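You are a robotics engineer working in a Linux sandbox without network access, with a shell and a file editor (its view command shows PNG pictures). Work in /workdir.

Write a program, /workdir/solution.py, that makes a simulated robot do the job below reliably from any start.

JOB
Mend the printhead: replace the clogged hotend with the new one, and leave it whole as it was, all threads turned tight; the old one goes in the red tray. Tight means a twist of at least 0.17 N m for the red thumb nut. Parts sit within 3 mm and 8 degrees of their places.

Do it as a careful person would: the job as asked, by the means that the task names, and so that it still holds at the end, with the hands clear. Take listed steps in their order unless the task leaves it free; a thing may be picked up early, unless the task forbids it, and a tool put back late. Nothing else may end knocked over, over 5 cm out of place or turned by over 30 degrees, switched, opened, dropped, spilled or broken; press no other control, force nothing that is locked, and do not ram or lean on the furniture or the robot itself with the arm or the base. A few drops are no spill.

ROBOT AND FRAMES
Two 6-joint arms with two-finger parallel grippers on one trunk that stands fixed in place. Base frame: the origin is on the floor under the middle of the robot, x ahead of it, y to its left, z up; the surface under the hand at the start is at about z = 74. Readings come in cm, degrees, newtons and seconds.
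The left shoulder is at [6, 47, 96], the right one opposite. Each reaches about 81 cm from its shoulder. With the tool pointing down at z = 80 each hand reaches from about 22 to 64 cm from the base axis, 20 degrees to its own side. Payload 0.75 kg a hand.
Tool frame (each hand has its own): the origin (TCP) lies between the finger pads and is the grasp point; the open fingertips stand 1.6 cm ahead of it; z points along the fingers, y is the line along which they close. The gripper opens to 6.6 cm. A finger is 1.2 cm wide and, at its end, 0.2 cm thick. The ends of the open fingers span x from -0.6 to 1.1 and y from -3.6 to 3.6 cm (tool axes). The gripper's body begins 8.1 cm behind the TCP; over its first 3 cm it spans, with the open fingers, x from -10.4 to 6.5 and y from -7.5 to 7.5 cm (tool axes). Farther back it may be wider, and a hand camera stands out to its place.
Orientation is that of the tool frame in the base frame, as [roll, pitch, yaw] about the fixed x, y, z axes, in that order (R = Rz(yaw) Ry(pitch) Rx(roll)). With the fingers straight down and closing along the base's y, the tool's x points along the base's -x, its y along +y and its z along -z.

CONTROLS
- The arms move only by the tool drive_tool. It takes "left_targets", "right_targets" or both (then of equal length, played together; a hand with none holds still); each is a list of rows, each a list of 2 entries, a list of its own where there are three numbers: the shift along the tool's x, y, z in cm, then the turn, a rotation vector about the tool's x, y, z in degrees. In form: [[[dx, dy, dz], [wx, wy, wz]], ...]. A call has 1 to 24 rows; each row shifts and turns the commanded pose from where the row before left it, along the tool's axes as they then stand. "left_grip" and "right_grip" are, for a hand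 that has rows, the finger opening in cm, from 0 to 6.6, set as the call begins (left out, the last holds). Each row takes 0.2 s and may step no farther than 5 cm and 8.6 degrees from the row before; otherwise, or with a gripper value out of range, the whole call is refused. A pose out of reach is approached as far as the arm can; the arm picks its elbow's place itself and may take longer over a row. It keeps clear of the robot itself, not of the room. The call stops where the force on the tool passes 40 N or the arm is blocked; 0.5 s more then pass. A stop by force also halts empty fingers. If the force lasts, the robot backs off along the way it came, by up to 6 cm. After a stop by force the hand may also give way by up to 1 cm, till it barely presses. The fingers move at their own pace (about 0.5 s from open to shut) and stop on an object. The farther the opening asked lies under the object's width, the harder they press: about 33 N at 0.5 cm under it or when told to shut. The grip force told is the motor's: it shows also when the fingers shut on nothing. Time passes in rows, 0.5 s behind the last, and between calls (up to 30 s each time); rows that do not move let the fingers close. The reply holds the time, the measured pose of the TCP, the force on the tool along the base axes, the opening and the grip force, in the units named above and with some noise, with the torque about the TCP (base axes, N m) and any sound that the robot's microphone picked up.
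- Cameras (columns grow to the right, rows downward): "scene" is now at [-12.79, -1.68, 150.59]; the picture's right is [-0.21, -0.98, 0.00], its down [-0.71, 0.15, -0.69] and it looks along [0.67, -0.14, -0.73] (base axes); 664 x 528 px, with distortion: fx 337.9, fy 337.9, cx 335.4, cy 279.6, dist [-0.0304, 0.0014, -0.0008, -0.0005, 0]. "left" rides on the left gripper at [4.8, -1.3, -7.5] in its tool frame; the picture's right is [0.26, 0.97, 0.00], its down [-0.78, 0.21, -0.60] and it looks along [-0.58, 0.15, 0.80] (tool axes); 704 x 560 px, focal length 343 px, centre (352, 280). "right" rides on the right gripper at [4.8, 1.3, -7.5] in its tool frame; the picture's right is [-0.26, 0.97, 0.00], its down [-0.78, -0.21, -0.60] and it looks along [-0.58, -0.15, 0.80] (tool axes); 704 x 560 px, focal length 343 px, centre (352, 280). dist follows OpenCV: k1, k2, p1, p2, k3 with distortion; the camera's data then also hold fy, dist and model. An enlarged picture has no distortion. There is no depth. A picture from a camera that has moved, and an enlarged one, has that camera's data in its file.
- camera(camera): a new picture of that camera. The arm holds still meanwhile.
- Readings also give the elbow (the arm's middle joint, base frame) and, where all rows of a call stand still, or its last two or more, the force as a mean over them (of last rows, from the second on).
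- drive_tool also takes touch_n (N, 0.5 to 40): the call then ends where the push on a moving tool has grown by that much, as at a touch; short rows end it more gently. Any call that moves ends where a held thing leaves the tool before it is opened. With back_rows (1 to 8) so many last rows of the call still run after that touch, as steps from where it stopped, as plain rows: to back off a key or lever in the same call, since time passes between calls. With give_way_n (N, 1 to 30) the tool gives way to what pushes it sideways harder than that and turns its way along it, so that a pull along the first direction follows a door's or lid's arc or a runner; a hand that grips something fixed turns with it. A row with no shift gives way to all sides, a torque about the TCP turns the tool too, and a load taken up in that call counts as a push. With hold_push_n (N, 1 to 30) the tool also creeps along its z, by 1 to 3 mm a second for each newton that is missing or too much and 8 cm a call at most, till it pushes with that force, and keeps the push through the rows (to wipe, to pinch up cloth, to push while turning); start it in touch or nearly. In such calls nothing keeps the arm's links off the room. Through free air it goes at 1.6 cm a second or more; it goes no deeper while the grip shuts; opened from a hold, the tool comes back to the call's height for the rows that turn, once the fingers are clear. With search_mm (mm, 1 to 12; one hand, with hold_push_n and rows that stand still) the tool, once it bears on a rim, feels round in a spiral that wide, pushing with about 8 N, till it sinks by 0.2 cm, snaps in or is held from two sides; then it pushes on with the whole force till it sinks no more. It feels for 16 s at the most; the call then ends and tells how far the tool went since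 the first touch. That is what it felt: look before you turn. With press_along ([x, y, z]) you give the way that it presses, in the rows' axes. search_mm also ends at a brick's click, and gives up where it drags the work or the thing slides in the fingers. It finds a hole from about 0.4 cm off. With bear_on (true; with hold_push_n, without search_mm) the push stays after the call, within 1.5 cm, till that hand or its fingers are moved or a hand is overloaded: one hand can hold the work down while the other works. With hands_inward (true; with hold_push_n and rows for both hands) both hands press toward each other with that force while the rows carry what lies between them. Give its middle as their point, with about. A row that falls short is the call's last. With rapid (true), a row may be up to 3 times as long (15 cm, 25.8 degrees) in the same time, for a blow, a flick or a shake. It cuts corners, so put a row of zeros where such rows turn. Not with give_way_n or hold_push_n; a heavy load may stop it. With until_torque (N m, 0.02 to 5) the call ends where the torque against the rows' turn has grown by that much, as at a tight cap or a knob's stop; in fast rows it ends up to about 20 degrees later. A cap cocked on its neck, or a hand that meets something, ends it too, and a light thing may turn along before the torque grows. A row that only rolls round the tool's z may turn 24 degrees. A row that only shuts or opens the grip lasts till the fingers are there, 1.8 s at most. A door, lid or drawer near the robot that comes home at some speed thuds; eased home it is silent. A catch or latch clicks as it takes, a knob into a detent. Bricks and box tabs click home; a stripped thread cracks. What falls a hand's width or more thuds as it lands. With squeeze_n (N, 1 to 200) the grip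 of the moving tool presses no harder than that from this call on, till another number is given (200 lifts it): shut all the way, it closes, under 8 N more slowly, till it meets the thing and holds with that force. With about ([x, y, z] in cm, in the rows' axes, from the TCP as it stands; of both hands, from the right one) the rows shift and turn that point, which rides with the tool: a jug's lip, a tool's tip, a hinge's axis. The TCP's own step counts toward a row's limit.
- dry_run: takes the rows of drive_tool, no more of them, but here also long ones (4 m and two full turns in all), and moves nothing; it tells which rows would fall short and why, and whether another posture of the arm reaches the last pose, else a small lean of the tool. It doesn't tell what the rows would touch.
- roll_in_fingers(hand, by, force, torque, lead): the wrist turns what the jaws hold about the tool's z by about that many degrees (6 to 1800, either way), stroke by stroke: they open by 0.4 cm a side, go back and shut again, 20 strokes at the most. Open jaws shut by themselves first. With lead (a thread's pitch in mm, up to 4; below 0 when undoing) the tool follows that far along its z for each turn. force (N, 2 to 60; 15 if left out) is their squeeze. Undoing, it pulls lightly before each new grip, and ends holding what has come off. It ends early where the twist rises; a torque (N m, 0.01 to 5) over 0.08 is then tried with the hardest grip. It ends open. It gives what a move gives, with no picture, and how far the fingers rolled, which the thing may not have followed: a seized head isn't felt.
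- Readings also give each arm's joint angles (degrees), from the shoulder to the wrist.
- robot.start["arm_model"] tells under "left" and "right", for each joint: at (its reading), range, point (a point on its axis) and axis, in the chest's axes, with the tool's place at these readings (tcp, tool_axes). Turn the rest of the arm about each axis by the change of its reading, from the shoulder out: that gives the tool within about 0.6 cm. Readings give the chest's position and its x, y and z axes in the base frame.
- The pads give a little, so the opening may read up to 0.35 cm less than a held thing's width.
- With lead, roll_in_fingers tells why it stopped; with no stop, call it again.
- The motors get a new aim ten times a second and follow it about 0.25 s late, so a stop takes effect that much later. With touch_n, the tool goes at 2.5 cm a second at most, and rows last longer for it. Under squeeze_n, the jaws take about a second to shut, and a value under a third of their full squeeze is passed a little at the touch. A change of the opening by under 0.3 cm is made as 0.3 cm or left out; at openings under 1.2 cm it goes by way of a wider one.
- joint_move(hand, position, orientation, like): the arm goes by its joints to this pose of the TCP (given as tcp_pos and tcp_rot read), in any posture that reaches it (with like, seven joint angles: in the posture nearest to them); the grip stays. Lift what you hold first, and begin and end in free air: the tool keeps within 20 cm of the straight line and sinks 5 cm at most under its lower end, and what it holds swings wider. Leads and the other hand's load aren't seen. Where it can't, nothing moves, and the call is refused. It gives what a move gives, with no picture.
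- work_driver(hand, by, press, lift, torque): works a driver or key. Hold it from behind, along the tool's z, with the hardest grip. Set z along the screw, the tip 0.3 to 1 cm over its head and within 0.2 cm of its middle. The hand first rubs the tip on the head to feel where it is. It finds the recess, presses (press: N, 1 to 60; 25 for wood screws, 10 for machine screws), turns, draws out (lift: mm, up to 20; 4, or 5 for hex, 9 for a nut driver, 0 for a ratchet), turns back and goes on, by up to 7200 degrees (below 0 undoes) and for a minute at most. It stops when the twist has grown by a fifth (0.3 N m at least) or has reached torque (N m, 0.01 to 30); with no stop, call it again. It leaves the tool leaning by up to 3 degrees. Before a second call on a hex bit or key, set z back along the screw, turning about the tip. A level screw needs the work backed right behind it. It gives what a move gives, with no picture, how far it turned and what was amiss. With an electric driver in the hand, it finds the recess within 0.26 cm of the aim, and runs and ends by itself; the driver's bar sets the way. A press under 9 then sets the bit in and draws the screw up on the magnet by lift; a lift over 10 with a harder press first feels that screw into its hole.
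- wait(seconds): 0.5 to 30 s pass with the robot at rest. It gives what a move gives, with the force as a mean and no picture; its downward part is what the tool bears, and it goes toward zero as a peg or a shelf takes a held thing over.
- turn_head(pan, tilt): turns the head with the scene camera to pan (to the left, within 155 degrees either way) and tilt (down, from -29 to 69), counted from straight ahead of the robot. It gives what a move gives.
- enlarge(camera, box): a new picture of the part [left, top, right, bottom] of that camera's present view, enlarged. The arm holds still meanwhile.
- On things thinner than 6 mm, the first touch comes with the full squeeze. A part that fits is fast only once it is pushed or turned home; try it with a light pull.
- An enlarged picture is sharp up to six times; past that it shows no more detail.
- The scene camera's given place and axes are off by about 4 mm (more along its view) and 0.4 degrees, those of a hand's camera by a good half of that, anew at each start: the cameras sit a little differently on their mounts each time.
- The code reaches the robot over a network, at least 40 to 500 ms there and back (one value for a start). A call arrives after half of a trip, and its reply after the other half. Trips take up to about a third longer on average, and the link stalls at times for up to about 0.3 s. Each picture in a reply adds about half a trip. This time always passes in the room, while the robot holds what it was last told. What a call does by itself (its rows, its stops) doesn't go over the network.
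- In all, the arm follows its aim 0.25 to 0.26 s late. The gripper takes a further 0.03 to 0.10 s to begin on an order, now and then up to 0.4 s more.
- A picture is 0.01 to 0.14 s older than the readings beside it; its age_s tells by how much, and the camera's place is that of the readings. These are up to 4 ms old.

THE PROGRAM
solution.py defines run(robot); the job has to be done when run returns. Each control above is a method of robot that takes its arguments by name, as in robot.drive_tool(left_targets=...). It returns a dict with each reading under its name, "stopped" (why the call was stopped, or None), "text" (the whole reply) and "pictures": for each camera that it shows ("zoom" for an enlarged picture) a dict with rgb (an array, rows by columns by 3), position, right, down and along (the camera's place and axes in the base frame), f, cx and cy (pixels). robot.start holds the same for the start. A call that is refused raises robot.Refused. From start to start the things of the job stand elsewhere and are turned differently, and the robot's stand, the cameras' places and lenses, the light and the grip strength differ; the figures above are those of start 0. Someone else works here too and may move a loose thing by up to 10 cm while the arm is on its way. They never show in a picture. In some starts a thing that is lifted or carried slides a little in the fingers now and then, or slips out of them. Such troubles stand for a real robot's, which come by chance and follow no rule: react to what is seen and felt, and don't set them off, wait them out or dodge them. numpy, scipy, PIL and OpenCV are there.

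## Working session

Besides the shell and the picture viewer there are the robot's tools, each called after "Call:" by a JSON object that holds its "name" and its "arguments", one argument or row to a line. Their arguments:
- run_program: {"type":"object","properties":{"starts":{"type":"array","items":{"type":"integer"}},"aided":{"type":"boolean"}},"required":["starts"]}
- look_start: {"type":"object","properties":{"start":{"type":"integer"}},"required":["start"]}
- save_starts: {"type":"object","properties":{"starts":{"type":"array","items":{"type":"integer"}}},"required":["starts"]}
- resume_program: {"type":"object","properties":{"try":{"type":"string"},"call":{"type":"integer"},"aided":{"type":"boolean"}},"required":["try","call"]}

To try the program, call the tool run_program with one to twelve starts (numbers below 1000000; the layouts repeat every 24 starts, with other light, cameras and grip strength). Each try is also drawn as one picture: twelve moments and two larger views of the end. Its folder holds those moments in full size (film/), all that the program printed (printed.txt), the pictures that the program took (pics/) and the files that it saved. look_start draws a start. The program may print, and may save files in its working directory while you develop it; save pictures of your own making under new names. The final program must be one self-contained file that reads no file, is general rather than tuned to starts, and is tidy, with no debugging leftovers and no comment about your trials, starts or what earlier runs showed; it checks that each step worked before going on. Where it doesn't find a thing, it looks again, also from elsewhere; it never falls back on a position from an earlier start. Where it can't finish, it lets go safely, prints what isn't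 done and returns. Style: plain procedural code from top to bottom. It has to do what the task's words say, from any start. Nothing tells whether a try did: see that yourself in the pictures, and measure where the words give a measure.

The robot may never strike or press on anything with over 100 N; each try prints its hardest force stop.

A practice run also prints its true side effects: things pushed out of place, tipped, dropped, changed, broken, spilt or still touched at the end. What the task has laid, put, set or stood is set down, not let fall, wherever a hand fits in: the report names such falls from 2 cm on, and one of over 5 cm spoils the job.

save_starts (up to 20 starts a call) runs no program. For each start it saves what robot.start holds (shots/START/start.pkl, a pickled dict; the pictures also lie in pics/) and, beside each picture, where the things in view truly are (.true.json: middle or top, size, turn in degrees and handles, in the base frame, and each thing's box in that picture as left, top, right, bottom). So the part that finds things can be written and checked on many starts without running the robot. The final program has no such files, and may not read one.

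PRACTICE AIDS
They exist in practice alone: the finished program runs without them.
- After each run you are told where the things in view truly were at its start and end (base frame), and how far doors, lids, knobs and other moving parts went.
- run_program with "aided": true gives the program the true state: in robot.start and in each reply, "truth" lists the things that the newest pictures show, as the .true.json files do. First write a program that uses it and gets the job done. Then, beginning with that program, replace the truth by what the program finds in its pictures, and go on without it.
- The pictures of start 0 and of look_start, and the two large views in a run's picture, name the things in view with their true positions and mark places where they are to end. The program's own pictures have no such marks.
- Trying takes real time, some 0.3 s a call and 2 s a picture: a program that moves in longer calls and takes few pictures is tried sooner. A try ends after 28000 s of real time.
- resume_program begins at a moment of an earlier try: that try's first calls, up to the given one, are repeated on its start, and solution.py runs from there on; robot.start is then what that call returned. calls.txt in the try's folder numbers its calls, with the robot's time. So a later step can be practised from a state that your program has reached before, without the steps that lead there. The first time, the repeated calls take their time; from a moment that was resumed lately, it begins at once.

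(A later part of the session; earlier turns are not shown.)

```bash
cd /workdir && cat src/a_geom.py src/b_models.py src/c_vision.py
```

```text
"""Swap the clogged hotend of a printhead for the new one.

Lengths are in cm, angles in degrees; poses are 4 x 4 matrices.  The arms' readings are too rough for
this job, so every part is measured in the hand camera by fitting a small solid model to its edges.
"""
import cv2
import numpy as np
from scipy.spatial import ConvexHull
from scipy.spatial.distance import cdist
from scipy.spatial.transform import Rotation

TABLE_Z = 74.0


class Mishap(Exception):
    """Something went wrong that is worth another try."""


class GiveUp(Exception):
    """A step cannot be done."""


# ---------------------------------------------------------------- poses

def shift(x=0.0, y=0.0, z=0.0):
    T = np.eye(4)
    T[:3, 3] = x, y, z
    return T


def turn(x=0.0, y=0.0, z=0.0):
    T = np.eye(4)
    T[:3, :3] = cv2.Rodrigues(np.radians([float(x), float(y), float(z)]))[0]
    return T


def inv(T):
    return np.linalg.inv(T)


def apply(T, points):
    return np.asarray(points, float) @ T[:3, :3].T + T[:3, 3]


def norm(v):
    return float(np.linalg.norm(v))


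def heading(v):
    return np.degrees(np.arctan2(v[..., 1], v[..., 0]))


def wrap(angle):
    return (angle + 180) % 360 - 180


def tilt(T):
    """How far a pose's z leans from the z of the frame that it is given in."""
    return np.degrees(np.arccos(np.clip(T[..., 2, 2], -1, 1)))


def moved_to(T, position):
    T = T.copy()
    T[:3, 3] = position
    return T


def nudge(T, step):
    return T @ shift(*step[:3]) @ turn(*step[3:])


def gap_between(A, B):
    """The step that nudges pose A onto pose B."""
    D = inv(A) @ B
    return np.r_[D[:3, 3], Rotation.from_matrix(D[:3, :3]).as_rotvec(degrees=True)]


STRAIGHT_DOWN = turn(y=180)


# ---------------------------------------------------------------- solid models

def solid(points, paint):
    """A convex solid: its planes, and its edges with the two planes that meet in each."""
    points = np.asarray(points, float)
    hull = ConvexHull(points)
    eq = hull.equations
    edges = [np.r_[points[np.delete(corners, k)].ravel(), eq[i], eq[j]]
             for i, (corners, others) in enumerate(zip(hull.simplices, hull.neighbors))
             for k, j in enumerate(others) if j > i and eq[i, :3] @ eq[j, :3] < 0.9999]
    middle = (points.min(0) + points.max(0)) / 2
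    return {"paint": paint, "planes": np.unique(eq.round(5), axis=0), "edges": np.array(edges), "points": points,
            "middle": middle, "radius": np.linalg.norm(points - middle, axis=1).max()}


def corners_of(xs, ys, zs):
    return np.array([(x, y, z) for x in xs for y in ys for z in zs], float)


def box(xs, ys, zs, paint):
    return solid(corners_of(xs, ys, zs), paint)


def post(x, y, zs, radius, paint, sides=24):
    """A cylinder along z."""
    r = radius * 2 / (1 + np.cos(np.pi / sides))
    return solid([(x + r * np.cos(t), y + r * np.sin(t), z)
                  for t in np.arange(sides) * 2 * np.pi / sides for z in zs], paint)


def roller(ys, radius, paint, sides=24):
    """A cylinder round the y axis."""
    return solid(post(0, 0, ys, radius, paint, sides)["points"][:, [0, 2, 1]], paint)


def points_of(model):
    return np.concatenate([part["points"] for part in model])


def finger_model(gap):
    """Both fingers in the tool's frame; only their ends are exact."""
    end = np.r_[corners_of((0.87, -0.14), (0.04, 0.14), [1.72]), corners_of((1.48, -1.44), (0.39, 2.3), [-2])]
    root = [(x, y, z) for x, z in ((1.6, -1.9), (-1.55, -1.9), (2.9, -3.9), (3.2, -6.5), (-3, -6.5))
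            for y in (0.3, 3.2)]
    return [solid([(x, side * (gap / 2 + y), z) for x, y, z in points], paint)
            for side in (-1, 1) for points, paint in ((end, "finger"), (root, "unsure"))]


def gripper_points(gap):
    """Points all over the open fingers and the front of the gripper's body."""
    ends = [np.linspace(tip, top, 9) for tip, top in zip(corners_of((-0.2, 0.35, 0.9), (0, 0.15), [1.72]),
                                                         corners_of((-1.5, 0, 1.5), (0.4, 2.3), [-2]))]
    finger = np.concatenate(ends + [corners_of((-2, 0, 2), (0.4, 3), (-3, -4.5, -6))]) + [0, gap / 2, 0]
    front = corners_of(np.linspace(-10.4, 6.5, 11), np.linspace(-7.5, 7.5, 10), [-8.1])
    return np.r_[finger, finger * [1, -1, 1], front]


def touches(model, points, margin):
    return any(((points @ part["planes"][:, :3].T + part["planes"][:, 3]).max(1) < margin).any() for part in model)


def holds(pinch, width, spins, rolls=(0,), depth=0.57, price=0, most_lean=180):
    """Tool poses in a part's frame that pinch it at a point, leaning by all sorts of angles."""
    leans = {s * a for a in (0, 8, 16, 24, 32, *range(42, 181, 10)) for s in (-1, 1) if a <= most_lean}
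    return [{"pose": shift(*pinch) @ turn(y=roll) @ turn(z=spin) @ STRAIGHT_DOWN @ turn(y=lean) @ shift(z=depth - 1.72),
             "width": width, "price": price} for roll in rolls for spin in spins for lean in sorted(leans)]


def hotend_holds(roll):
    """Holds for a hotend that is rolled by some angle; only shallow ones can lean far to its side."""
    return (holds((0, 0, 0), 2.1, (-90, 90), np.array([0, -9, 9, -18, 18]) - roll, most_lean=52)
            + holds((0, 0, 0), 2.1, (-90, 90), np.array([-30, 30]) - roll, 0.25, 4, most_lean=32))


def tray_ring(inset, z):
    """The tray's outline with its rounded corners, at some height and drawn in by some amount."""
    return np.array([(6.1 * x + (0.88 - inset) * np.cos(t), 4.6 * y + (0.88 - inset) * np.sin(t), z)
                     for k, (x, y) in enumerate(((1, 1), (-1, 1), (-1, -1), (1, -1)))
                     for t in np.radians([0, 45, 90]) + k * np.pi / 2])


def lying_on(*sides):
    """Turns that bring each of some directions in a part's frame downward."""
    return [turn(*Rotation.align_vectors([[0, 0, -1]], [side])[0].as_rotvec(degrees=True)) for side in sides]


# A kind of thing has a model, a main paint, a rough radius (size) and how exact its model is (within); the ways in
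# which it rests on a table, those in which it may lie after a fall onto something (tumbles), and its holds.
# The printhead's frame lies on the table under its middle, with x along its two studs and the nozzle toward -y.
STUDS = [(-3.1, 1.35), (3.1, 1.35)]
HEAD = {
    "model": [box((-6.5, 6.5), (-5.8, 5.8), (0, 1.24), "base"),
              box((-4.38, 4.38), (-4.43, 5.54), (1.24, 1.75), "purple"),
              box((-0.78, 0.78), (-3.31, -2.42), (1.75, 2.56), "red"),
              box((-1.7, 1.7), (2.15, 5.5), (1.75, 4.3), "unsure"),
              box((-2.6, 2.6), (1.15, 1.55), (1.75, 4.0), "unsure")]
    + [post(x, y, (1.88, 1.9), 0.257, "dot", 16) for x in (-3.695, 3.695) for y in (-3.747, 4.85)]
    + [post(x, y, (1.75, 4.65), 0.77, "purple") for x, y in STUDS]
    + [post(x, y, (4.65, 6.11), 0.29, "plain", 16) for x, y in STUDS],
    "paint": "purple", "size": 6.0, "within": 0.035, "rests": [turn()]}
TRAY_WALL = np.stack([tray_ring(0, 2.4), tray_ring(0.5, 2.4), tray_ring(0.25, 0), tray_ring(0.6, 0)], axis=1)
TRAY = {
    "model": [solid(np.r_[tray_ring(0.4, 0), tray_ring(0.4, 0.4)], "red")]
    + [solid(np.r_[TRAY_WALL[k - 1], TRAY_WALL[k]], "red") for k in range(len(TRAY_WALL))],
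    "paint": "red", "size": 8.0, "within": 0.1, "rests": [turn()]}
NUT = {
    "model": [post(0, 0, (0.166, 1.15), 1.135, "red"), post(0, 0, (-1.15, 0.166), 0.7, "yellow"),
              post(0, 0, (1.14, 1.153), 0.328, "hole", 16)],
    "paint": "red", "size": 1.6, "within": 0.085, "rests": [turn(), turn(x=72), turn(x=90), turn(x=180)],
    "tumbles": [turn(x=angle) for angle in range(0, 181, 18)],
    "holds": holds((0, 0, 0.67), 2.25, range(0, 360, 30)) + holds((0, 0, 0), 2.3, (-90, 90), [90], price=10)
    + holds((0, 0, 0.45), 2.25, range(0, 360, 30), [180], depth=0.3, price=3, most_lean=62)}
COVER = {
    "model": [box((-3.1, 3.1), (1.69, 3.31), (0.27, 0.97), "yellow"),
              box((-1.73, 1.73), (-1.59, 1.7), (0.225, 1.13), "yellow"),
              box((-1.485, 1.485), (-1.485, 1.485), (1.13, 1.93), "plain"), post(0, 0, (2.02, 2.04), 0.43, "dot")]
    + [post(3.1 * s, 2.5, (0.27, 0.97), 1.0, "yellow") for s in (-1, 1)]
    + [box((1.35 * s, 1.74 * s), (-0.87, 1.565), (-2.55, 0.225), "yellow") for s in (-1, 1)]
    + [post(x, y, (2.08, 2.1), 0.2, "dot", 12) for x in (-1.2, 1.2) for y in (-1.2, 1.2)],
    "paint": "yellow", "size": 4.5, "within": 0.035,
    "rests": [turn(x=angle) for angle in (0, -55, -92, -152, 180, 89, 76)]
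    + lying_on((0.84, -0.53, -0.1), (-0.84, -0.53, -0.1), (0.77, 0, -0.64), (-0.77, 0, -0.64)),
    "tumbles": [turn(x=angle) @ turn(z=way) for angle in range(0, 181, 20)
                for way in np.linspace(0, 360, 1 + int(14 * np.sin(np.radians(angle))), endpoint=False)]}
COVER["holds"] = [hold for hold in holds((0, 0, 0), 3.47, (-90, 90)) + holds((0, 0, 1.95), 3.0, (0, 180), price=5)
                  + [hold for x in (-3.1, 3.1) for hold in holds((x, 2.5, 0.62), 0.7, (-90, 90), [90], price=8)]
                  if not touches(COVER["model"], apply(hold["pose"], gripper_points(hold["width"] + 1)), 0.2)]
HOTEND = {
    "model": [roller((-0.97, 1.645), 1.09, "blue"), roller((1.645, 2.05), 0.8, "blue"),
              roller((2.05, 2.65), 0.6, "blue"), roller((2.65, 3.05), 0.8, "blue"),
              box((-0.98, 0.98), (-2.44, -1.32), (-0.8, 0.8), "plain"),
              roller((-3.04, -2.44), 0.42, "unsure", 8), roller((-1.32, -0.97), 0.5, "unsure", 8)],
    "paint": "blue", "size": 3.2, "within": 0.04, "rests": [turn(y=roll) for roll in (0, 17, -17, 30, -30, 90, -90)],
    "tumbles": [turn(x=pitch) for pitch in range(-75, 76, 15)],
    "holds": hotend_holds(0) + hotend_holds(90) + hotend_holds(-90)}
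NUTS = ["first nut", "second nut"]
KINDS = {"printhead": HEAD, "tray": TRAY, "cover": COVER, "old hotend": HOTEND, "new hotend": HOTEND,
         NUTS[0]: NUT, NUTS[1]: NUT}
HOMES = {"cover": shift(0, -1.15, 4.4), "old hotend": shift(0, -1.0, 3.4), "new hotend": shift(0, -1.0, 3.4),
         NUTS[0]: shift(*STUDS[0], 6.55), NUTS[1]: shift(*STUDS[1], 6.55)}
THREAD_LENGTH, THREAD_PITCH = 0.6, 0.1


# ---------------------------------------------------------------- pictures

HUES = {"red": (3, 13, 0.22), "yellow": (45, 12, 0.28), "blue": (221, 22, 0.22), "purple": (272, 24, 0.12)}
PAINTS = list(HUES) + ["plain", "dot", "hole", "finger", "base", "unsure"]
NOTHING = len(PAINTS)


def camera_pose(pic):
    T = np.eye(4)
    T[:3, :3] = Rotation.from_matrix(np.array([pic["right"], pic["down"], pic["along"]]).T).as_matrix()
    T[:3, 3] = pic["position"]
    return T


def project(pic, points):
    """Pixels of points that are given in the camera's frame."""
    return points[..., :2] / np.maximum(points[..., 2:], 0.1) * pic["f"] + [pic["cx"], pic["cy"]]


def rays(pic, pixels):
    flat = (np.asarray(pixels, float) - [pic["cx"], pic["cy"]]) / pic["f"]
    return np.concatenate([flat, np.ones_like(flat[..., :1])], axis=-1)


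def prepare(pic):
    """Add to a picture its smoothed, white-balanced colours and, for each paint, how much every pixel looks like it."""
    if "dist" in pic:
        K = np.array([[pic["f"], 0, pic["cx"]], [0, pic["f"], pic["cy"]], [0, 0, 1]])
        pic = dict(pic, rgb=cv2.undistort(pic["rgb"], K, np.array(pic["dist"], float)))
    rgb = cv2.GaussianBlur(pic["rgb"].astype(np.float32) / 255, (0, 0), 0.8)
    few = rgb[::8, ::8].reshape(-1, 3)
    grey = few[(few.min(1) > 0.75 * few.max(1)) & (few.min(1) > 0.1) & (few.max(1) < 0.97)]
    rgb /= np.median(np.r_[grey / grey.mean(1, keepdims=True), np.ones((100, 3))], axis=0).astype(np.float32)
    hue = cv2.cvtColor(rgb, cv2.COLOR_RGB2HSV)[..., 0]
    top = rgb.max(2)
    saturation = (top - rgb.min(2)) / (top + 0.06)
    maps = [np.clip((saturation - least) / 0.14, 0, 1) * np.clip(3 - 2 * np.abs(wrap(hue - middle)) / width, 0, 1)
            for middle, width, least in HUES.values()]
    return dict(pic, smooth=np.sqrt(rgb), paint=np.dstack(maps).astype(np.float32), pose=camera_pose(pic))


def sample(image, pixels):
    pixels = pixels.astype(np.float32)
    return cv2.remap(image, pixels[..., 0], pixels[..., 1], cv2.INTER_LINEAR, borderMode=cv2.BORDER_REPLICATE)


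def in_picture(pic, pixels, margin=0):
    rows, columns = pic["rgb"].shape[:2]
    return (pixels >= margin).all(-1) & (pixels[..., 0] < columns - margin) & (pixels[..., 1] < rows - margin)


def cast(scene, directions):
    """Depth, paint and owner of what rays from the camera meet first; scene lists (model, pose in the camera)."""
    depth = np.full(len(directions), np.inf)
    paint = np.full(len(directions), NOTHING)
    owner = np.full(len(directions), -1)
    for number, (model, T) in enumerate(scene):
        origin, ways = inv(T)[:3, 3], directions @ T[:3, :3]
        units = ways / np.linalg.norm(ways, axis=1, keepdims=True)
        for part in model:
            to_middle = part["middle"] - origin
            near = np.flatnonzero(to_middle @ to_middle - (units @ to_middle) ** 2 < part["radius"] ** 2)
            if not len(near):
                continue
            slope = ways[near] @ part["planes"][:, :3].T + 1e-12
            t = -(part["planes"][:, :3] @ origin + part["planes"][:, 3]) / slope
            enter, leave = np.where(slope < 0, t, 0).max(1), np.where(slope > 0, t, np.inf).min(1)
            hit = (enter < leave) & (enter < depth[near])
            depth[near[hit]], paint[near[hit]], owner[near[hit]] = enter[hit], PAINTS.index(part["paint"]), number
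    return depth, paint, owner


def outline(pic, model, T, others=(), spacing=5.0, creases=False):
    """Visible edge points of a model: the points, their outward normals in the picture and the paints on both sides."""
    origin = np.r_[inv(T)[:3, 3], 1]
    points, ways, middles = [], [], []
    for part in model:
        e = part["edges"]
        front = np.c_[e[:, 6:10] @ origin > 0, e[:, 10:14] @ origin > 0]
        e = e[front.any(1) if creases and len(e) == 12 else front[:, 0] != front[:, 1]]
        ends = [project(pic, apply(T, e[:, k:k + 3])) for k in (0, 3)]
        along = np.r_[0, np.cumsum(np.minimum(np.linalg.norm(ends[1] - ends[0], axis=1), 1500) + 1e-6)]
        at = np.arange(spacing / 2, along[-1], spacing)
        k = np.searchsorted(along, at) - 1
        way = e[k, 3:6] - e[k, :3]
        points.append(e[k, :3] + way * ((at - along[k]) / (along[k + 1] - along[k]))[:, None])
        ways.append(way / np.linalg.norm(way, axis=1, keepdims=True))
        middles.append(np.tile(part["points"].mean(0), (len(k), 1)))
    points, ways, middles = map(np.concatenate, (points, ways, middles))
    seen = apply(T, points)
    pixels = project(pic, seen)
    keep = in_picture(pic, pixels, 4) & (seen[:, 2] > 1)
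    points, ways, middles, seen, pixels = points[keep], ways[keep], middles[keep], seen[keep], pixels[keep]
    normals = (project(pic, apply(T, points + 0.01 * ways)) - pixels)[:, ::-1] * [1, -1]
    normals /= np.linalg.norm(normals, axis=1, keepdims=True) + 1e-12
    normals *= np.sign(((pixels - project(pic, apply(T, middles))) * normals).sum(1, keepdims=True))
    scene = [(model, T)] + list(others)
    depth, paint, owner = (v.reshape(4, -1) for v in cast(
        scene, rays(pic, np.concatenate([pixels + normals * step for step in (-0.2, 0.2, -2, 2)]))))
    keep = (depth[1] > seen[:, 2] - 0.03 - 3 * seen[:, 2] / pic["f"]) & (owner[0] == 0) & (paint[0] == paint[2])
    keep &= (paint[1] == paint[3]) & ~np.isin(paint[0], [PAINTS.index("unsure"), PAINTS.index("base")])
    keep &= (paint[1] != PAINTS.index("unsure")) | ((owner[1] > 0) & (depth[1] > seen[:, 2]))
    keep &= (paint[1] != PAINTS.index("finger")) | (owner[1] == 0)
    keep &= (paint[0] != paint[1]) | (creases & (paint[0] == PAINTS.index("plain")))
    return points[keep], normals[keep], paint[0, keep], paint[1, keep]


def find_edges(pic, pixels, normals, inner, outer, reach):
    """For each edge point, how far along its normal the picture has that edge, and how clear it is."""
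    steps = np.arange(-reach - 3, reach + 4)
    across = pixels[:, None] + normals[:, None] * steps[:, None]
    colour, paint = sample(pic["smooth"], across), sample(pic["paint"], across)
    paint = np.concatenate([paint, np.zeros(paint.shape[:2] + (NOTHING + 1 - len(HUES),))], axis=2)
    index = np.arange(len(pixels))
    which = paint[index, :, inner] - paint[index, :, outer]
    change = np.linalg.norm(colour[:, 2:] - colour[:, :-2], axis=2)
    step = (which[:, :-6] + which[:, 1:-5] - which[:, 5:-1] - which[:, 6:]) / 2
    brighter = (colour[:, 5:-1] - colour[:, 1:-5]).mean(2)
    dark = np.isin(inner, [PAINTS.index("hole"), PAINTS.index("finger")])[:, None]
    coloured = ((inner < len(HUES)) | (outer < len(HUES)))[:, None]
    light = (inner == PAINTS.index("dot"))[:, None]
    shiny = np.isin(inner, [PAINTS.index("blue"), PAINTS.index("plain")])
    mirrored = (shiny & (outer == PAINTS.index("red")))[:, None]
    fits = np.select([dark, coloured, light], [brighter / 0.08, step / 0.7, -brighter / 0.08], abs(brighter) / 0.08)
    fits = np.where(mirrored, np.maximum(fits, abs(brighter) / 0.08), fits)
    middle = change[:, 2:-2]
    peak = (middle >= change[:, 1:-3]) & (middle >= change[:, 3:-1]) & in_picture(pic, across[:, 3:-3], 2)
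    clear = np.clip(fits, 0, 1) * middle / (middle + 0.04) * peak
    best = np.argmax(clear * (1 - 0.5 * (steps[3:-3] / (reach + 1)) ** 2), axis=1)
    before, at, after = (change[index, best + k] for k in (1, 2, 3))
    fraction = np.clip((before - after) / (2 * np.minimum(before - 2 * at + after, -1e-6)), -0.5, 0.5)
    return best - reach + fraction, clear[index, best]


def fit(pic, model, T, spread, others=(), reach=0.5, creases=False, within=0.035, axes=np.eye(3)):
    """Move a model (pose T in the camera's frame) onto its edges in a picture.

    spread tells how far each of its six coordinates may change (along axes, if they are not its own), reach how
    far to search and within how exact the model is.  Returns the pose, the share of the expected edge points that
    were found, and what they tell of each coordinate.
    """
    prior, scale = T, pic["f"] / max(T[2, 3], 4)
    axes = np.kron(np.eye(2), axes)
    stiffness = axes.T @ np.diag(1 / np.square(spread)) @ axes
    least = max(4.0, 2 * (within - 0.02) * scale)
    window = float(np.clip(reach * scale, least, 70))
    for _ in range(14):
        points, normals, inner, outer = outline(pic, model, T, others, 4 + window / 8, creases)
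        if len(points) < 12:
            return T, 0.0, np.zeros((6, 6))
        pixels = project(pic, apply(T, points))
        offset, clear = find_edges(pic, pixels, normals, inner, outer, int(window))
        found = pixels + normals * offset[:, None]
        slopes = np.stack([((project(pic, apply(nudge(T, step), points)) - pixels) * normals).sum(1) * 1000
                           for step in np.eye(6) / 1000], axis=1)
        width = max(window / 3, 1.0)
        for _ in range(4):
            miss = ((found - project(pic, apply(T, points))) * normals).sum(1)
            weight = clear * (clear > 0.12) / (1 + (miss / width) ** 2) ** 2 / (2 * width) ** 2
            T = nudge(T, np.linalg.solve(slopes.T @ (slopes * weight[:, None]) + stiffness,
                                         slopes.T @ (weight * miss) - stiffness @ gap_between(prior, T)))
        miss = ((found - project(pic, apply(T, points))) * normals).sum(1)
        good = (clear > 0.12) & (abs(miss) < max(1.5, within * scale))
        moved = np.abs(project(pic, apply(T, points)) - pixels).max()
        if window <= least and moved < 0.4:
            break
        window = max(least, min(window, max(window * 0.55, moved)))
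    return T, float(good.mean()), slopes[good].T @ slopes[good] / 4
```

```bash
cd /workdir && cat src/d_arm.py src/e_move.py src/z_debug.py
```

```text
# ---------------------------------------------------------------- the arms' geometry

SIDE = {"left": 1, "right": -1}
SHOULDER = {hand: np.array([6.0, 47.0 * side, 96.0]) for hand, side in SIDE.items()}
ELBOW_OFFSET, UPPER_ARM, FOREARM, HAND = 5.955, 30.0, 30.0, 19.97
TRUNK_FRONT, TRUNK_TOP = 20.0, 84.5
MOUNT = {"left": shift(4.83, -1.255, -7.5) @ turn(-31.17, -23.98, 72.45),
         "right": shift(4.83, 1.255, -7.5) @ turn(-25.70, -33.36, 100.81)}


def forward(hand, q):
    s = -SIDE[hand]
    return (shift(*SHOULDER[hand]) @ turn(z=s * q[0]) @ turn(y=q[1]) @ shift(ELBOW_OFFSET, 0, UPPER_ARM) @ turn(y=q[2])
            @ shift(z=FOREARM) @ turn(z=s * q[3]) @ turn(y=q[4]) @ turn(z=s * q[5]) @ shift(z=HAND))


def joints_for(hand, T):
    """The six joint angles for a tool pose, or a stack of them, with the arm stretched where it is out of reach."""
    s = -SIDE[hand]
    wrist = T[..., :3, 3] - HAND * T[..., :3, 2] - SHOULDER[hand]
    upper, skew = np.hypot(ELBOW_OFFSET, UPPER_ARM), np.degrees(np.arctan2(ELBOW_OFFSET, UPPER_ARM))
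    bend = np.arccos(np.clip(((wrist ** 2).sum(-1) - upper ** 2 - FOREARM ** 2) / (2 * upper * FOREARM), -1, 1))
    shoulder = np.degrees(np.arctan2(np.hypot(wrist[..., 0], wrist[..., 1]), wrist[..., 2])
                          - np.arctan2(FOREARM * np.sin(bend), upper + FOREARM * np.cos(bend))) - skew
    waist, elbow = heading(wrist), np.degrees(bend) + skew
    forearm = Rotation.from_euler("ZY", np.stack([waist, shoulder + elbow], -1), degrees=True)
    roll, pitch, spin = (forearm.inv() * Rotation.from_matrix(T[..., :3, :3])).as_euler("ZYZ", degrees=True).T
    return np.stack([s * waist, shoulder, elbow, s * roll, pitch, s * spin], -1)


# ---------------------------------------------------------------- moving

PLAY = np.array([0.06, 0.75, 0.2, 0.1, 0.15, 0.2])
LEAST_STEP = np.array([0.03, 0.08, 0.08, 0.08, 0.08, 0.2])
HEAD_DOUBT = np.square([1.5, 1.5, 6])
world = {}
things = {}


def begin(robot):
    """The guess holds both arms' joint offsets and then the printhead's x, y and yaw; the doubt is its covariance."""
    world.update(robot=robot, guess=np.zeros(15), stood=None, blocked=[], head_camera_error=np.eye(4),
                 doubt=np.diag(np.r_[np.square([1.5, 1.5, 1.5, 3, 3, 3] * 2), HEAD_DOUBT]))
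    for hand in SIDE:
        world[hand] = {"mount": MOUNT[hand], "lens": robot.start["pictures"][hand], "width": 0.0,
                       "aim": joints_for(hand, tool_reading(robot.start, hand)),
                       "sag": np.zeros(6), "play": PLAY.copy(),
                       "spread": np.array([np.diag([1.0, (0.05 + 0.4 * play) ** 2]) for play in PLAY])}
    take_readings(robot.start)
    for name in KINDS:
        things[name] = {"on": "printhead", "pose": HOMES.get(name, np.eye(4)), "lost": False, "rough": False}
    for name in ("tray", "new hotend"):
        things[name]["on"] = "table"
    for name in ("printhead", "tray", "new hotend"):
        things[name].update(pose=np.eye(4), lost=True)


def tool_reading(reply, hand):
    T = shift(*reply[hand + "_tcp_pos"])
    by_joints = forward(hand, np.delete(reply[hand + "_joint angles"], 2))
    told = Rotation.from_euler("xyz", reply[hand + "_tcp_rot"], degrees=True).as_matrix()
    T[:3, :3] = Rotation.from_matrix([told, by_joints[:3, :3]]).mean().as_matrix()
    return T


def take_readings(reply):
    for hand in SIDE:
        world[hand].update(read=joints_for(hand, tool_reading(reply, hand)), gap=reply[hand + "_finger_gap"],
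                           twist=reply[hand + "_torque"][2])
    return reply


def offsets(hand, guess=None):
    guess = world["guess"] if guess is None else guess
    return guess[:6] if hand == "left" else guess[6:12]


def tool(hand):
    """Where the tool truly is."""
    return forward(hand, world[hand]["read"] + offsets(hand))


def head_pose(guess=None):
    x, y, yaw = (world["guess"] if guess is None else guess)[12:]
    return shift(x, y, TABLE_Z) @ turn(z=yaw)


def frame_of(holder):
    return np.eye(4) if holder == "table" else head_pose() if holder == "printhead" else tool(holder)


def place_of(name):
    return frame_of(things[name]["on"]) @ things[name]["pose"]


def level(T):
    """The pose that a hotend at pose T would have if it were not rolled about its axis."""
    return T @ turn(y=np.degrees(np.arctan2(T[2, 0], T[2, 2])))


def note(name, T, on):
    """Remember where a part is, and whether the table, the printhead or a hand carries it."""
    if on not in SIDE and name in NUTS:
        lying = turn(z=heading(T[:3, 2]) + 90) @ turn(x=tilt(T))
        T = moved_to(turn() if tilt(T) < 10 else turn(x=180) if tilt(T) > 170 else lying, T[:3, 3])
    if on not in SIDE and KINDS[name] is HOTEND and T[2, 2] < 0:
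        T = T @ turn(y=180)
    if name == "tray":
        T = shift(*T[:2, 3], TABLE_Z) @ turn(z=heading(T[:3, 0]))
    things[name].update(on=on, pose=inv(frame_of(on)) @ T, lost=False)


def held_by(hand):
    return next((name for name in things if things[name]["on"] == hand), None)


def lose(name):
    if name != "printhead":
        note(name, place_of(name), "table")
    things[name]["lost"] = True


def send(hand, aims, wait=False, **options):
    """Drive the motors' aim through a list of joint angles, if asked to after the fingers have moved."""
    arm = world[hand]
    steps = [arm["aim"]] * (1 + wait)
    for q in aims:
        step = gap_between(forward(hand, steps[-1]), forward(hand, q))
        pieces = 1 if (q[:5] == steps[-1][:5]).all() else int(max(norm(step[:3]) / 4.6, norm(step[3:]) / 8.2)) + 1
        steps += list(np.linspace(steps[-1], q, pieces + 1)[1:])
    rows = [gap_between(forward(hand, p), forward(hand, q)).reshape(2, 3).tolist() for p, q in zip(steps, steps[1:])]
    if "grip" in options:
        options[hand + "_grip"] = float(options.pop("grip"))
    for first in range(0, len(rows), 24):
        reply = take_readings(world["robot"].drive_tool(**{hand + "_targets": rows[first:first + 24]}, **options))
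        debug_reply(hand, reply, len(rows), options)  # dbg
        stopped = reply["stopped"] or ("out of reach" if "out of reach" in reply["text"] else None)
        if stopped:
            arm["aim"] = arm["read"] - (0 if "measured" in reply["text"] else arm["sag"])
            arm["spread"][:, 0, 0] += 0.3
            break
        arm["aim"] = steps[min(first + 24, len(rows))]
    name = held_by(hand)
    if name and arm["gap"] < max(arm["width"] - 0.7, 0.25):
        lose(name)
        raise Mishap(f"the {name} slipped out of the fingers")
    if stopped and "until_torque" not in options:
        world["blocked"].append(tool(hand))
        raise Mishap(f"the {hand} arm was stopped: {stopped}")


def ease_off(hand):
    send(hand, [world[hand]["read"] - world[hand]["sag"]])


def line(hand, target, speed):
    """Joint angles (as they read) along the straight way to a pose."""
    start = tool(hand)
    q0, q1 = world[hand]["read"] + offsets(hand), joints_for(hand, target)
    n = int(np.ceil(max(norm(target[:3, 3] - start[:3, 3]) / speed, np.abs(q1 - q0).max() / 7.0, 1e-3)))
    while True:
        poses = [start] + [moved_to(forward(hand, q0 + (q1 - q0) * t), start[:3, 3] * (1 - t) + target[:3, 3] * t)
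                           for t in np.arange(1, n + 1) / n]
        if max(norm(gap_between(A, B)[3:]) for A, B in zip(poses, poses[1:])) < 7.5:
            return joints_for(hand, np.array(poses[1:])) - offsets(hand)
        n += 1


def learn_from_miss(arm, way, miss, distance):
    """Kalman update of each moved joint's sag and play from how far it missed its goal."""
    arm["spread"][:, 0, 0] += np.square((0.1 + 0.05 * distance) * (0.15 + 0.5 * PLAY))
    arm["spread"][:, 1, 1] += np.square(0.03 * PLAY)
    for j in np.flatnonzero(way):
        slope, spread = np.array([1, -way[j]]), arm["spread"][j]
        gain = spread @ slope / (slope @ spread @ slope + (0.03 + 0.15 * PLAY[j]) ** 2)
        arm["sag"][j] = np.clip(arm["sag"][j] + gain[0] * miss[j], -3, 3)
        arm["play"][j] = np.clip(arm["play"][j] + gain[1] * miss[j], 0, 0.3 + 2 * PLAY[j])
        spread -= np.outer(gain, slope @ spread)


def move(hand, target, speed=3.0, free=True, **options):
    """Go straight to a pose, leading each joint by its play.  A move through free air must get there."""
    arm = world[hand]
    before, distance = arm["read"].copy(), norm(gap_between(tool(hand), target) * [1, 1, 1, 0.2, 0.2, 0.1])
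    path = line(hand, target, speed)
    aims, aim, last, way = [], arm["aim"], before, np.zeros(6)
    for q in path:
        go = np.abs(q - last) > LEAST_STEP
        way = np.where(go, np.sign(q - last), way)
        lead = way * arm["play"] - arm["sag"]
        if not aims and len(path) > 1:
            aims.append(np.where(go, before + lead, aim))
        aim, last = np.where(way != 0, q + lead, aim), np.where(go, q, last)
        aims.append(aim)
    send(hand, aims, **options)
    debug_move(hand, target, way, arm["read"] - path[-1], distance, free)  # dbg
    if free and norm((target - tool(hand))[:3, 3]) > 1.3 + 0.12 * distance:
        world["blocked"].append(tool(hand))
        ease_off(hand)
        arm["aim"] = arm["read"] - arm["sag"]
        raise Mishap(f"the {hand} hand met something")
    if free:
        learn_from_miss(arm, way, arm["read"] - path[-1], distance)


def off_by(hand, target):
    """How far the tool is from a pose: a miss along the fingers and a turn count for less than one across them."""
    step = gap_between(tool(hand), target)
    return max(norm(step[:2]), abs(step[2]) * 0.4, norm(step[3:]) * 0.07)


def settle(hand, target, within=0.07, tries=7, **options):
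    """Move until the tool rests at a pose."""
    for n in range(tries):
        if off_by(hand, target) < within * (1 + n / tries):
            break
        move(hand, target, **options)


def grip(hand, opening, **options):
    send(hand, [], wait=True, grip=opening, **options)


def spin_to(hand, angle, **options):
    """Roll the tool round its own axis till the wrist reads that angle."""
    aim, by = world[hand]["aim"], angle - world[hand]["read"][5]
    n = int(abs(by) / 23.5) + 1
    send(hand, [aim + np.eye(6)[5] * by * k / n for k in range(1, n + 1)], "grip" in options, **options)


def with_spin(hand, T, angle):
    return forward(hand, np.r_[joints_for(hand, T)[:5], angle + offsets(hand)[5]])


def leaned_in(hand, T, pivot=None):
    """A pose, leaned toward the shoulder as far as is needed to reach it."""
    pivot = T[:3, 3] if pivot is None else pivot
    way = pivot - SHOULDER[hand]
    for angle in range(0, 46, 2):
        leaned = shift(*pivot) @ turn(*np.array([way[1], -way[0]]) * angle / norm(way[:2])) @ shift(*-pivot) @ T
        if (joints_for(hand, leaned) - offsets(hand))[2] > 33:
            break
    return leaned


def standing(*but):
    """The things whose place is known and that no hand holds."""
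    return [name for name in things if not things[name]["lost"] and things[name]["on"] not in SIDE and name not in but
            and not (things[name]["on"] == "printhead" and things["printhead"]["lost"])]


def body_of(name):
    return apply(place_of(name), points_of(KINDS[name]["model"]))


def in_tray(points):
    return (np.abs(apply(inv(place_of("tray")), points)) < [6.7, 5.2, 3.4]).all()


def travel(hand, target):
    """Go to a pose up, across and down, high enough to clear what stands on the way; empty fingers open wide."""
    start, fingers = tool(hand), {} if held_by(hand) else {"grip": 6.6}
    while fingers and (apply(target, gripper_points(6.6))[:, [0, 2]] < [TRUNK_FRONT, TRUNK_TOP]).all(1).any():
        target = shift(0.5, 0, 0.5) @ target
    if norm((target - start)[:2, 3]) > 1 or norm(gap_between(start, target)[3:]) > 10:
        way = np.linspace(start[:2, 3], target[:2, 3], 30)
        tops = [body[:, 2].max() for body in map(body_of, standing())
                if np.linalg.norm(body[::3, None, :2] - way, axis=2).min() < 7.5]
        hanging = max(2.0, start[2, 3] - body_of(held_by(hand))[:, 2].min()) if held_by(hand) else 2.0
        clear = max(tops + [TABLE_Z + 3.5]) + hanging + 1.5
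        if start[2, 3] < clear - 0.5:
            move(hand, leaned_in(hand, moved_to(start, [*start[:2, 3], clear])), speed=2)
        if target[2, 3] < clear - 0.5:
            move(hand, leaned_in(hand, moved_to(target, [*target[:2, 3], clear])), **fingers)
    move(hand, leaned_in(hand, target), **fingers)


def park(hand):
    """Bring a hand out of the other's way and out of the head camera's view."""
    target = shift(28, 42 * SIDE[hand], 102) @ STRAIGHT_DOWN
    if norm((target - tool(hand))[:3, 3]) > 6:
        if tool(hand)[2, 3] < TABLE_Z + 14:
            move(hand, leaned_in(hand, moved_to(tool(hand), [*tool(hand)[:2, 3], TABLE_Z + 15])), speed=2)
        move(hand, target, speed=4.5)


def use(hand):
    park("left" if hand == "right" else "right")



import pickle, base64, zlib, time, traceback
np.set_printoptions(precision=2, suppress=True, linewidth=220)
COUNT = [0]
LOG = []
def log(*a):
    if not LOG: LOG.append(open("log.txt", "a"))
    r = world.get("robot")
    print("%4d %6.1f" % (getattr(r, "n", 0), getattr(r, "last", {}).get("time_s", 0)), *[("%.2f" % v if isinstance(v, (float, np.floating)) else v) for v in a], file=LOG[0], flush=True)
def plain_world():
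    w = {k: v for k, v in world.items() if k != "robot"}
    for h in SIDE:
        w[h] = dict(w[h], lens={k: (v.shape if k == "rgb" else v) for k, v in w[h]["lens"].items() if k in ("rgb", "f", "cx", "cy")})
    return w
def set_world(w, t):
    world.update(w); things.clear(); things.update(t)
    for h in SIDE:
        if isinstance(world[h]["lens"]["rgb"], tuple): world[h]["lens"]["rgb"] = np.zeros(world[h]["lens"]["rgb"], np.uint8)
def debug_picture(pic):
    COUNT[0] += 1
    keep = {k: v for k, v in pic.items() if k not in ("smooth", "paint", "pose", "dist", "rgb")}
    keep["png"] = cv2.imencode(".jpg", pic["rgb"], [cv2.IMWRITE_JPEG_QUALITY, 97, cv2.IMWRITE_JPEG_SAMPLING_FACTOR, cv2.IMWRITE_JPEG_SAMPLING_FACTOR_444])[1]
    w = plain_world(); w.pop("clutter", None)
    pickle.dump({"pic": keep, "world": w, "things": things, "truth": world["robot"].last.get("truth")}, open("p%03d.pkl" % COUNT[0], "wb"))
    log("[p%03d]" % COUNT[0])
def debug_reply(hand, r, n, options):
    extra = ' | '.join(l for l in r['text'].split('\n') if l and not l.startswith(('left_', 'right_', 'chest', 'head pan', 'time_s', 'left joints', 'right joints')))
    log(" ", hand[0], n, options or "", "pos", tool(hand)[:3, 3], "spin %.0f" % world[hand]["read"][5], "F", r[hand + "_contact_force"], "Tz", r[hand + "_torque"][2], "gap", r[hand + "_finger_gap"], "%.0fN" % r[hand + "_grip_force"], r["stopped"] or "", extra[:300])
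def debug_move(hand, target, way, miss, distance, free):
    a = world[hand]
    log("     off", gap_between(target, tool(hand)), "" if free else "pressing", "play", a["play"], "sag", a["sag"])
    pickle.dump((hand, way, miss, distance, free, a["play"].copy(), a["sag"].copy(), a["read"].copy()), open("moves.pkl", "ab"))
def debug_measure(pic, name, expected, T, share):
    P = seen_from(pic) @ T
    log("   measure", name, things[name]["on"], share, "innov", gap_between(expected, T), ("home", gap_between(head_pose() @ HOMES[name], P).round(2).tolist()) if name in HOMES and norm(gap_between(head_pose() @ HOMES[name], P)[:3]) < 6 else P[:3, 3])
class Counted:
    def __init__(self, robot, n=0):
        self.robot, self.n, self.start, self.Refused, self.last = robot, n, robot.start, robot.Refused, robot.start
    def __getattr__(self, name):
        def call(**k):
            self.n += 1
            r = getattr(self.robot, name)(**k)
            self.last = dict(self.last, **r)
            return r
        return call
DONE = [0]
def checkpoint(name, done=None):
    if done: DONE[0] = done
    pickle.dump((world["robot"].n, COUNT[0], dict(plain_world(), done=DONE[0]), things), open("ck_%s.pkl" % name.replace(" ", "_"), "wb"))
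    log("== checkpoint", name, "cpu %.0f" % time.process_time(), STEPS[done - 1][0] if done else "")
def debug_begin(robot):
    if "SAVED" not in globals(): return Counted(robot), 0
    restore(robot); DONE[0] = world["done"]
    return world["robot"], DONE[0]
def debug_skip(done):
    if "SAVED" in globals() and done == 0: debug_begin(world["robot"].robot)
    return done < DONE[0]
def restore(robot):
    n, COUNT[0], w, t = pickle.loads(zlib.decompress(base64.b64decode(SAVED)))
    set_world(dict(w, robot=Counted(robot, n)), t)
```

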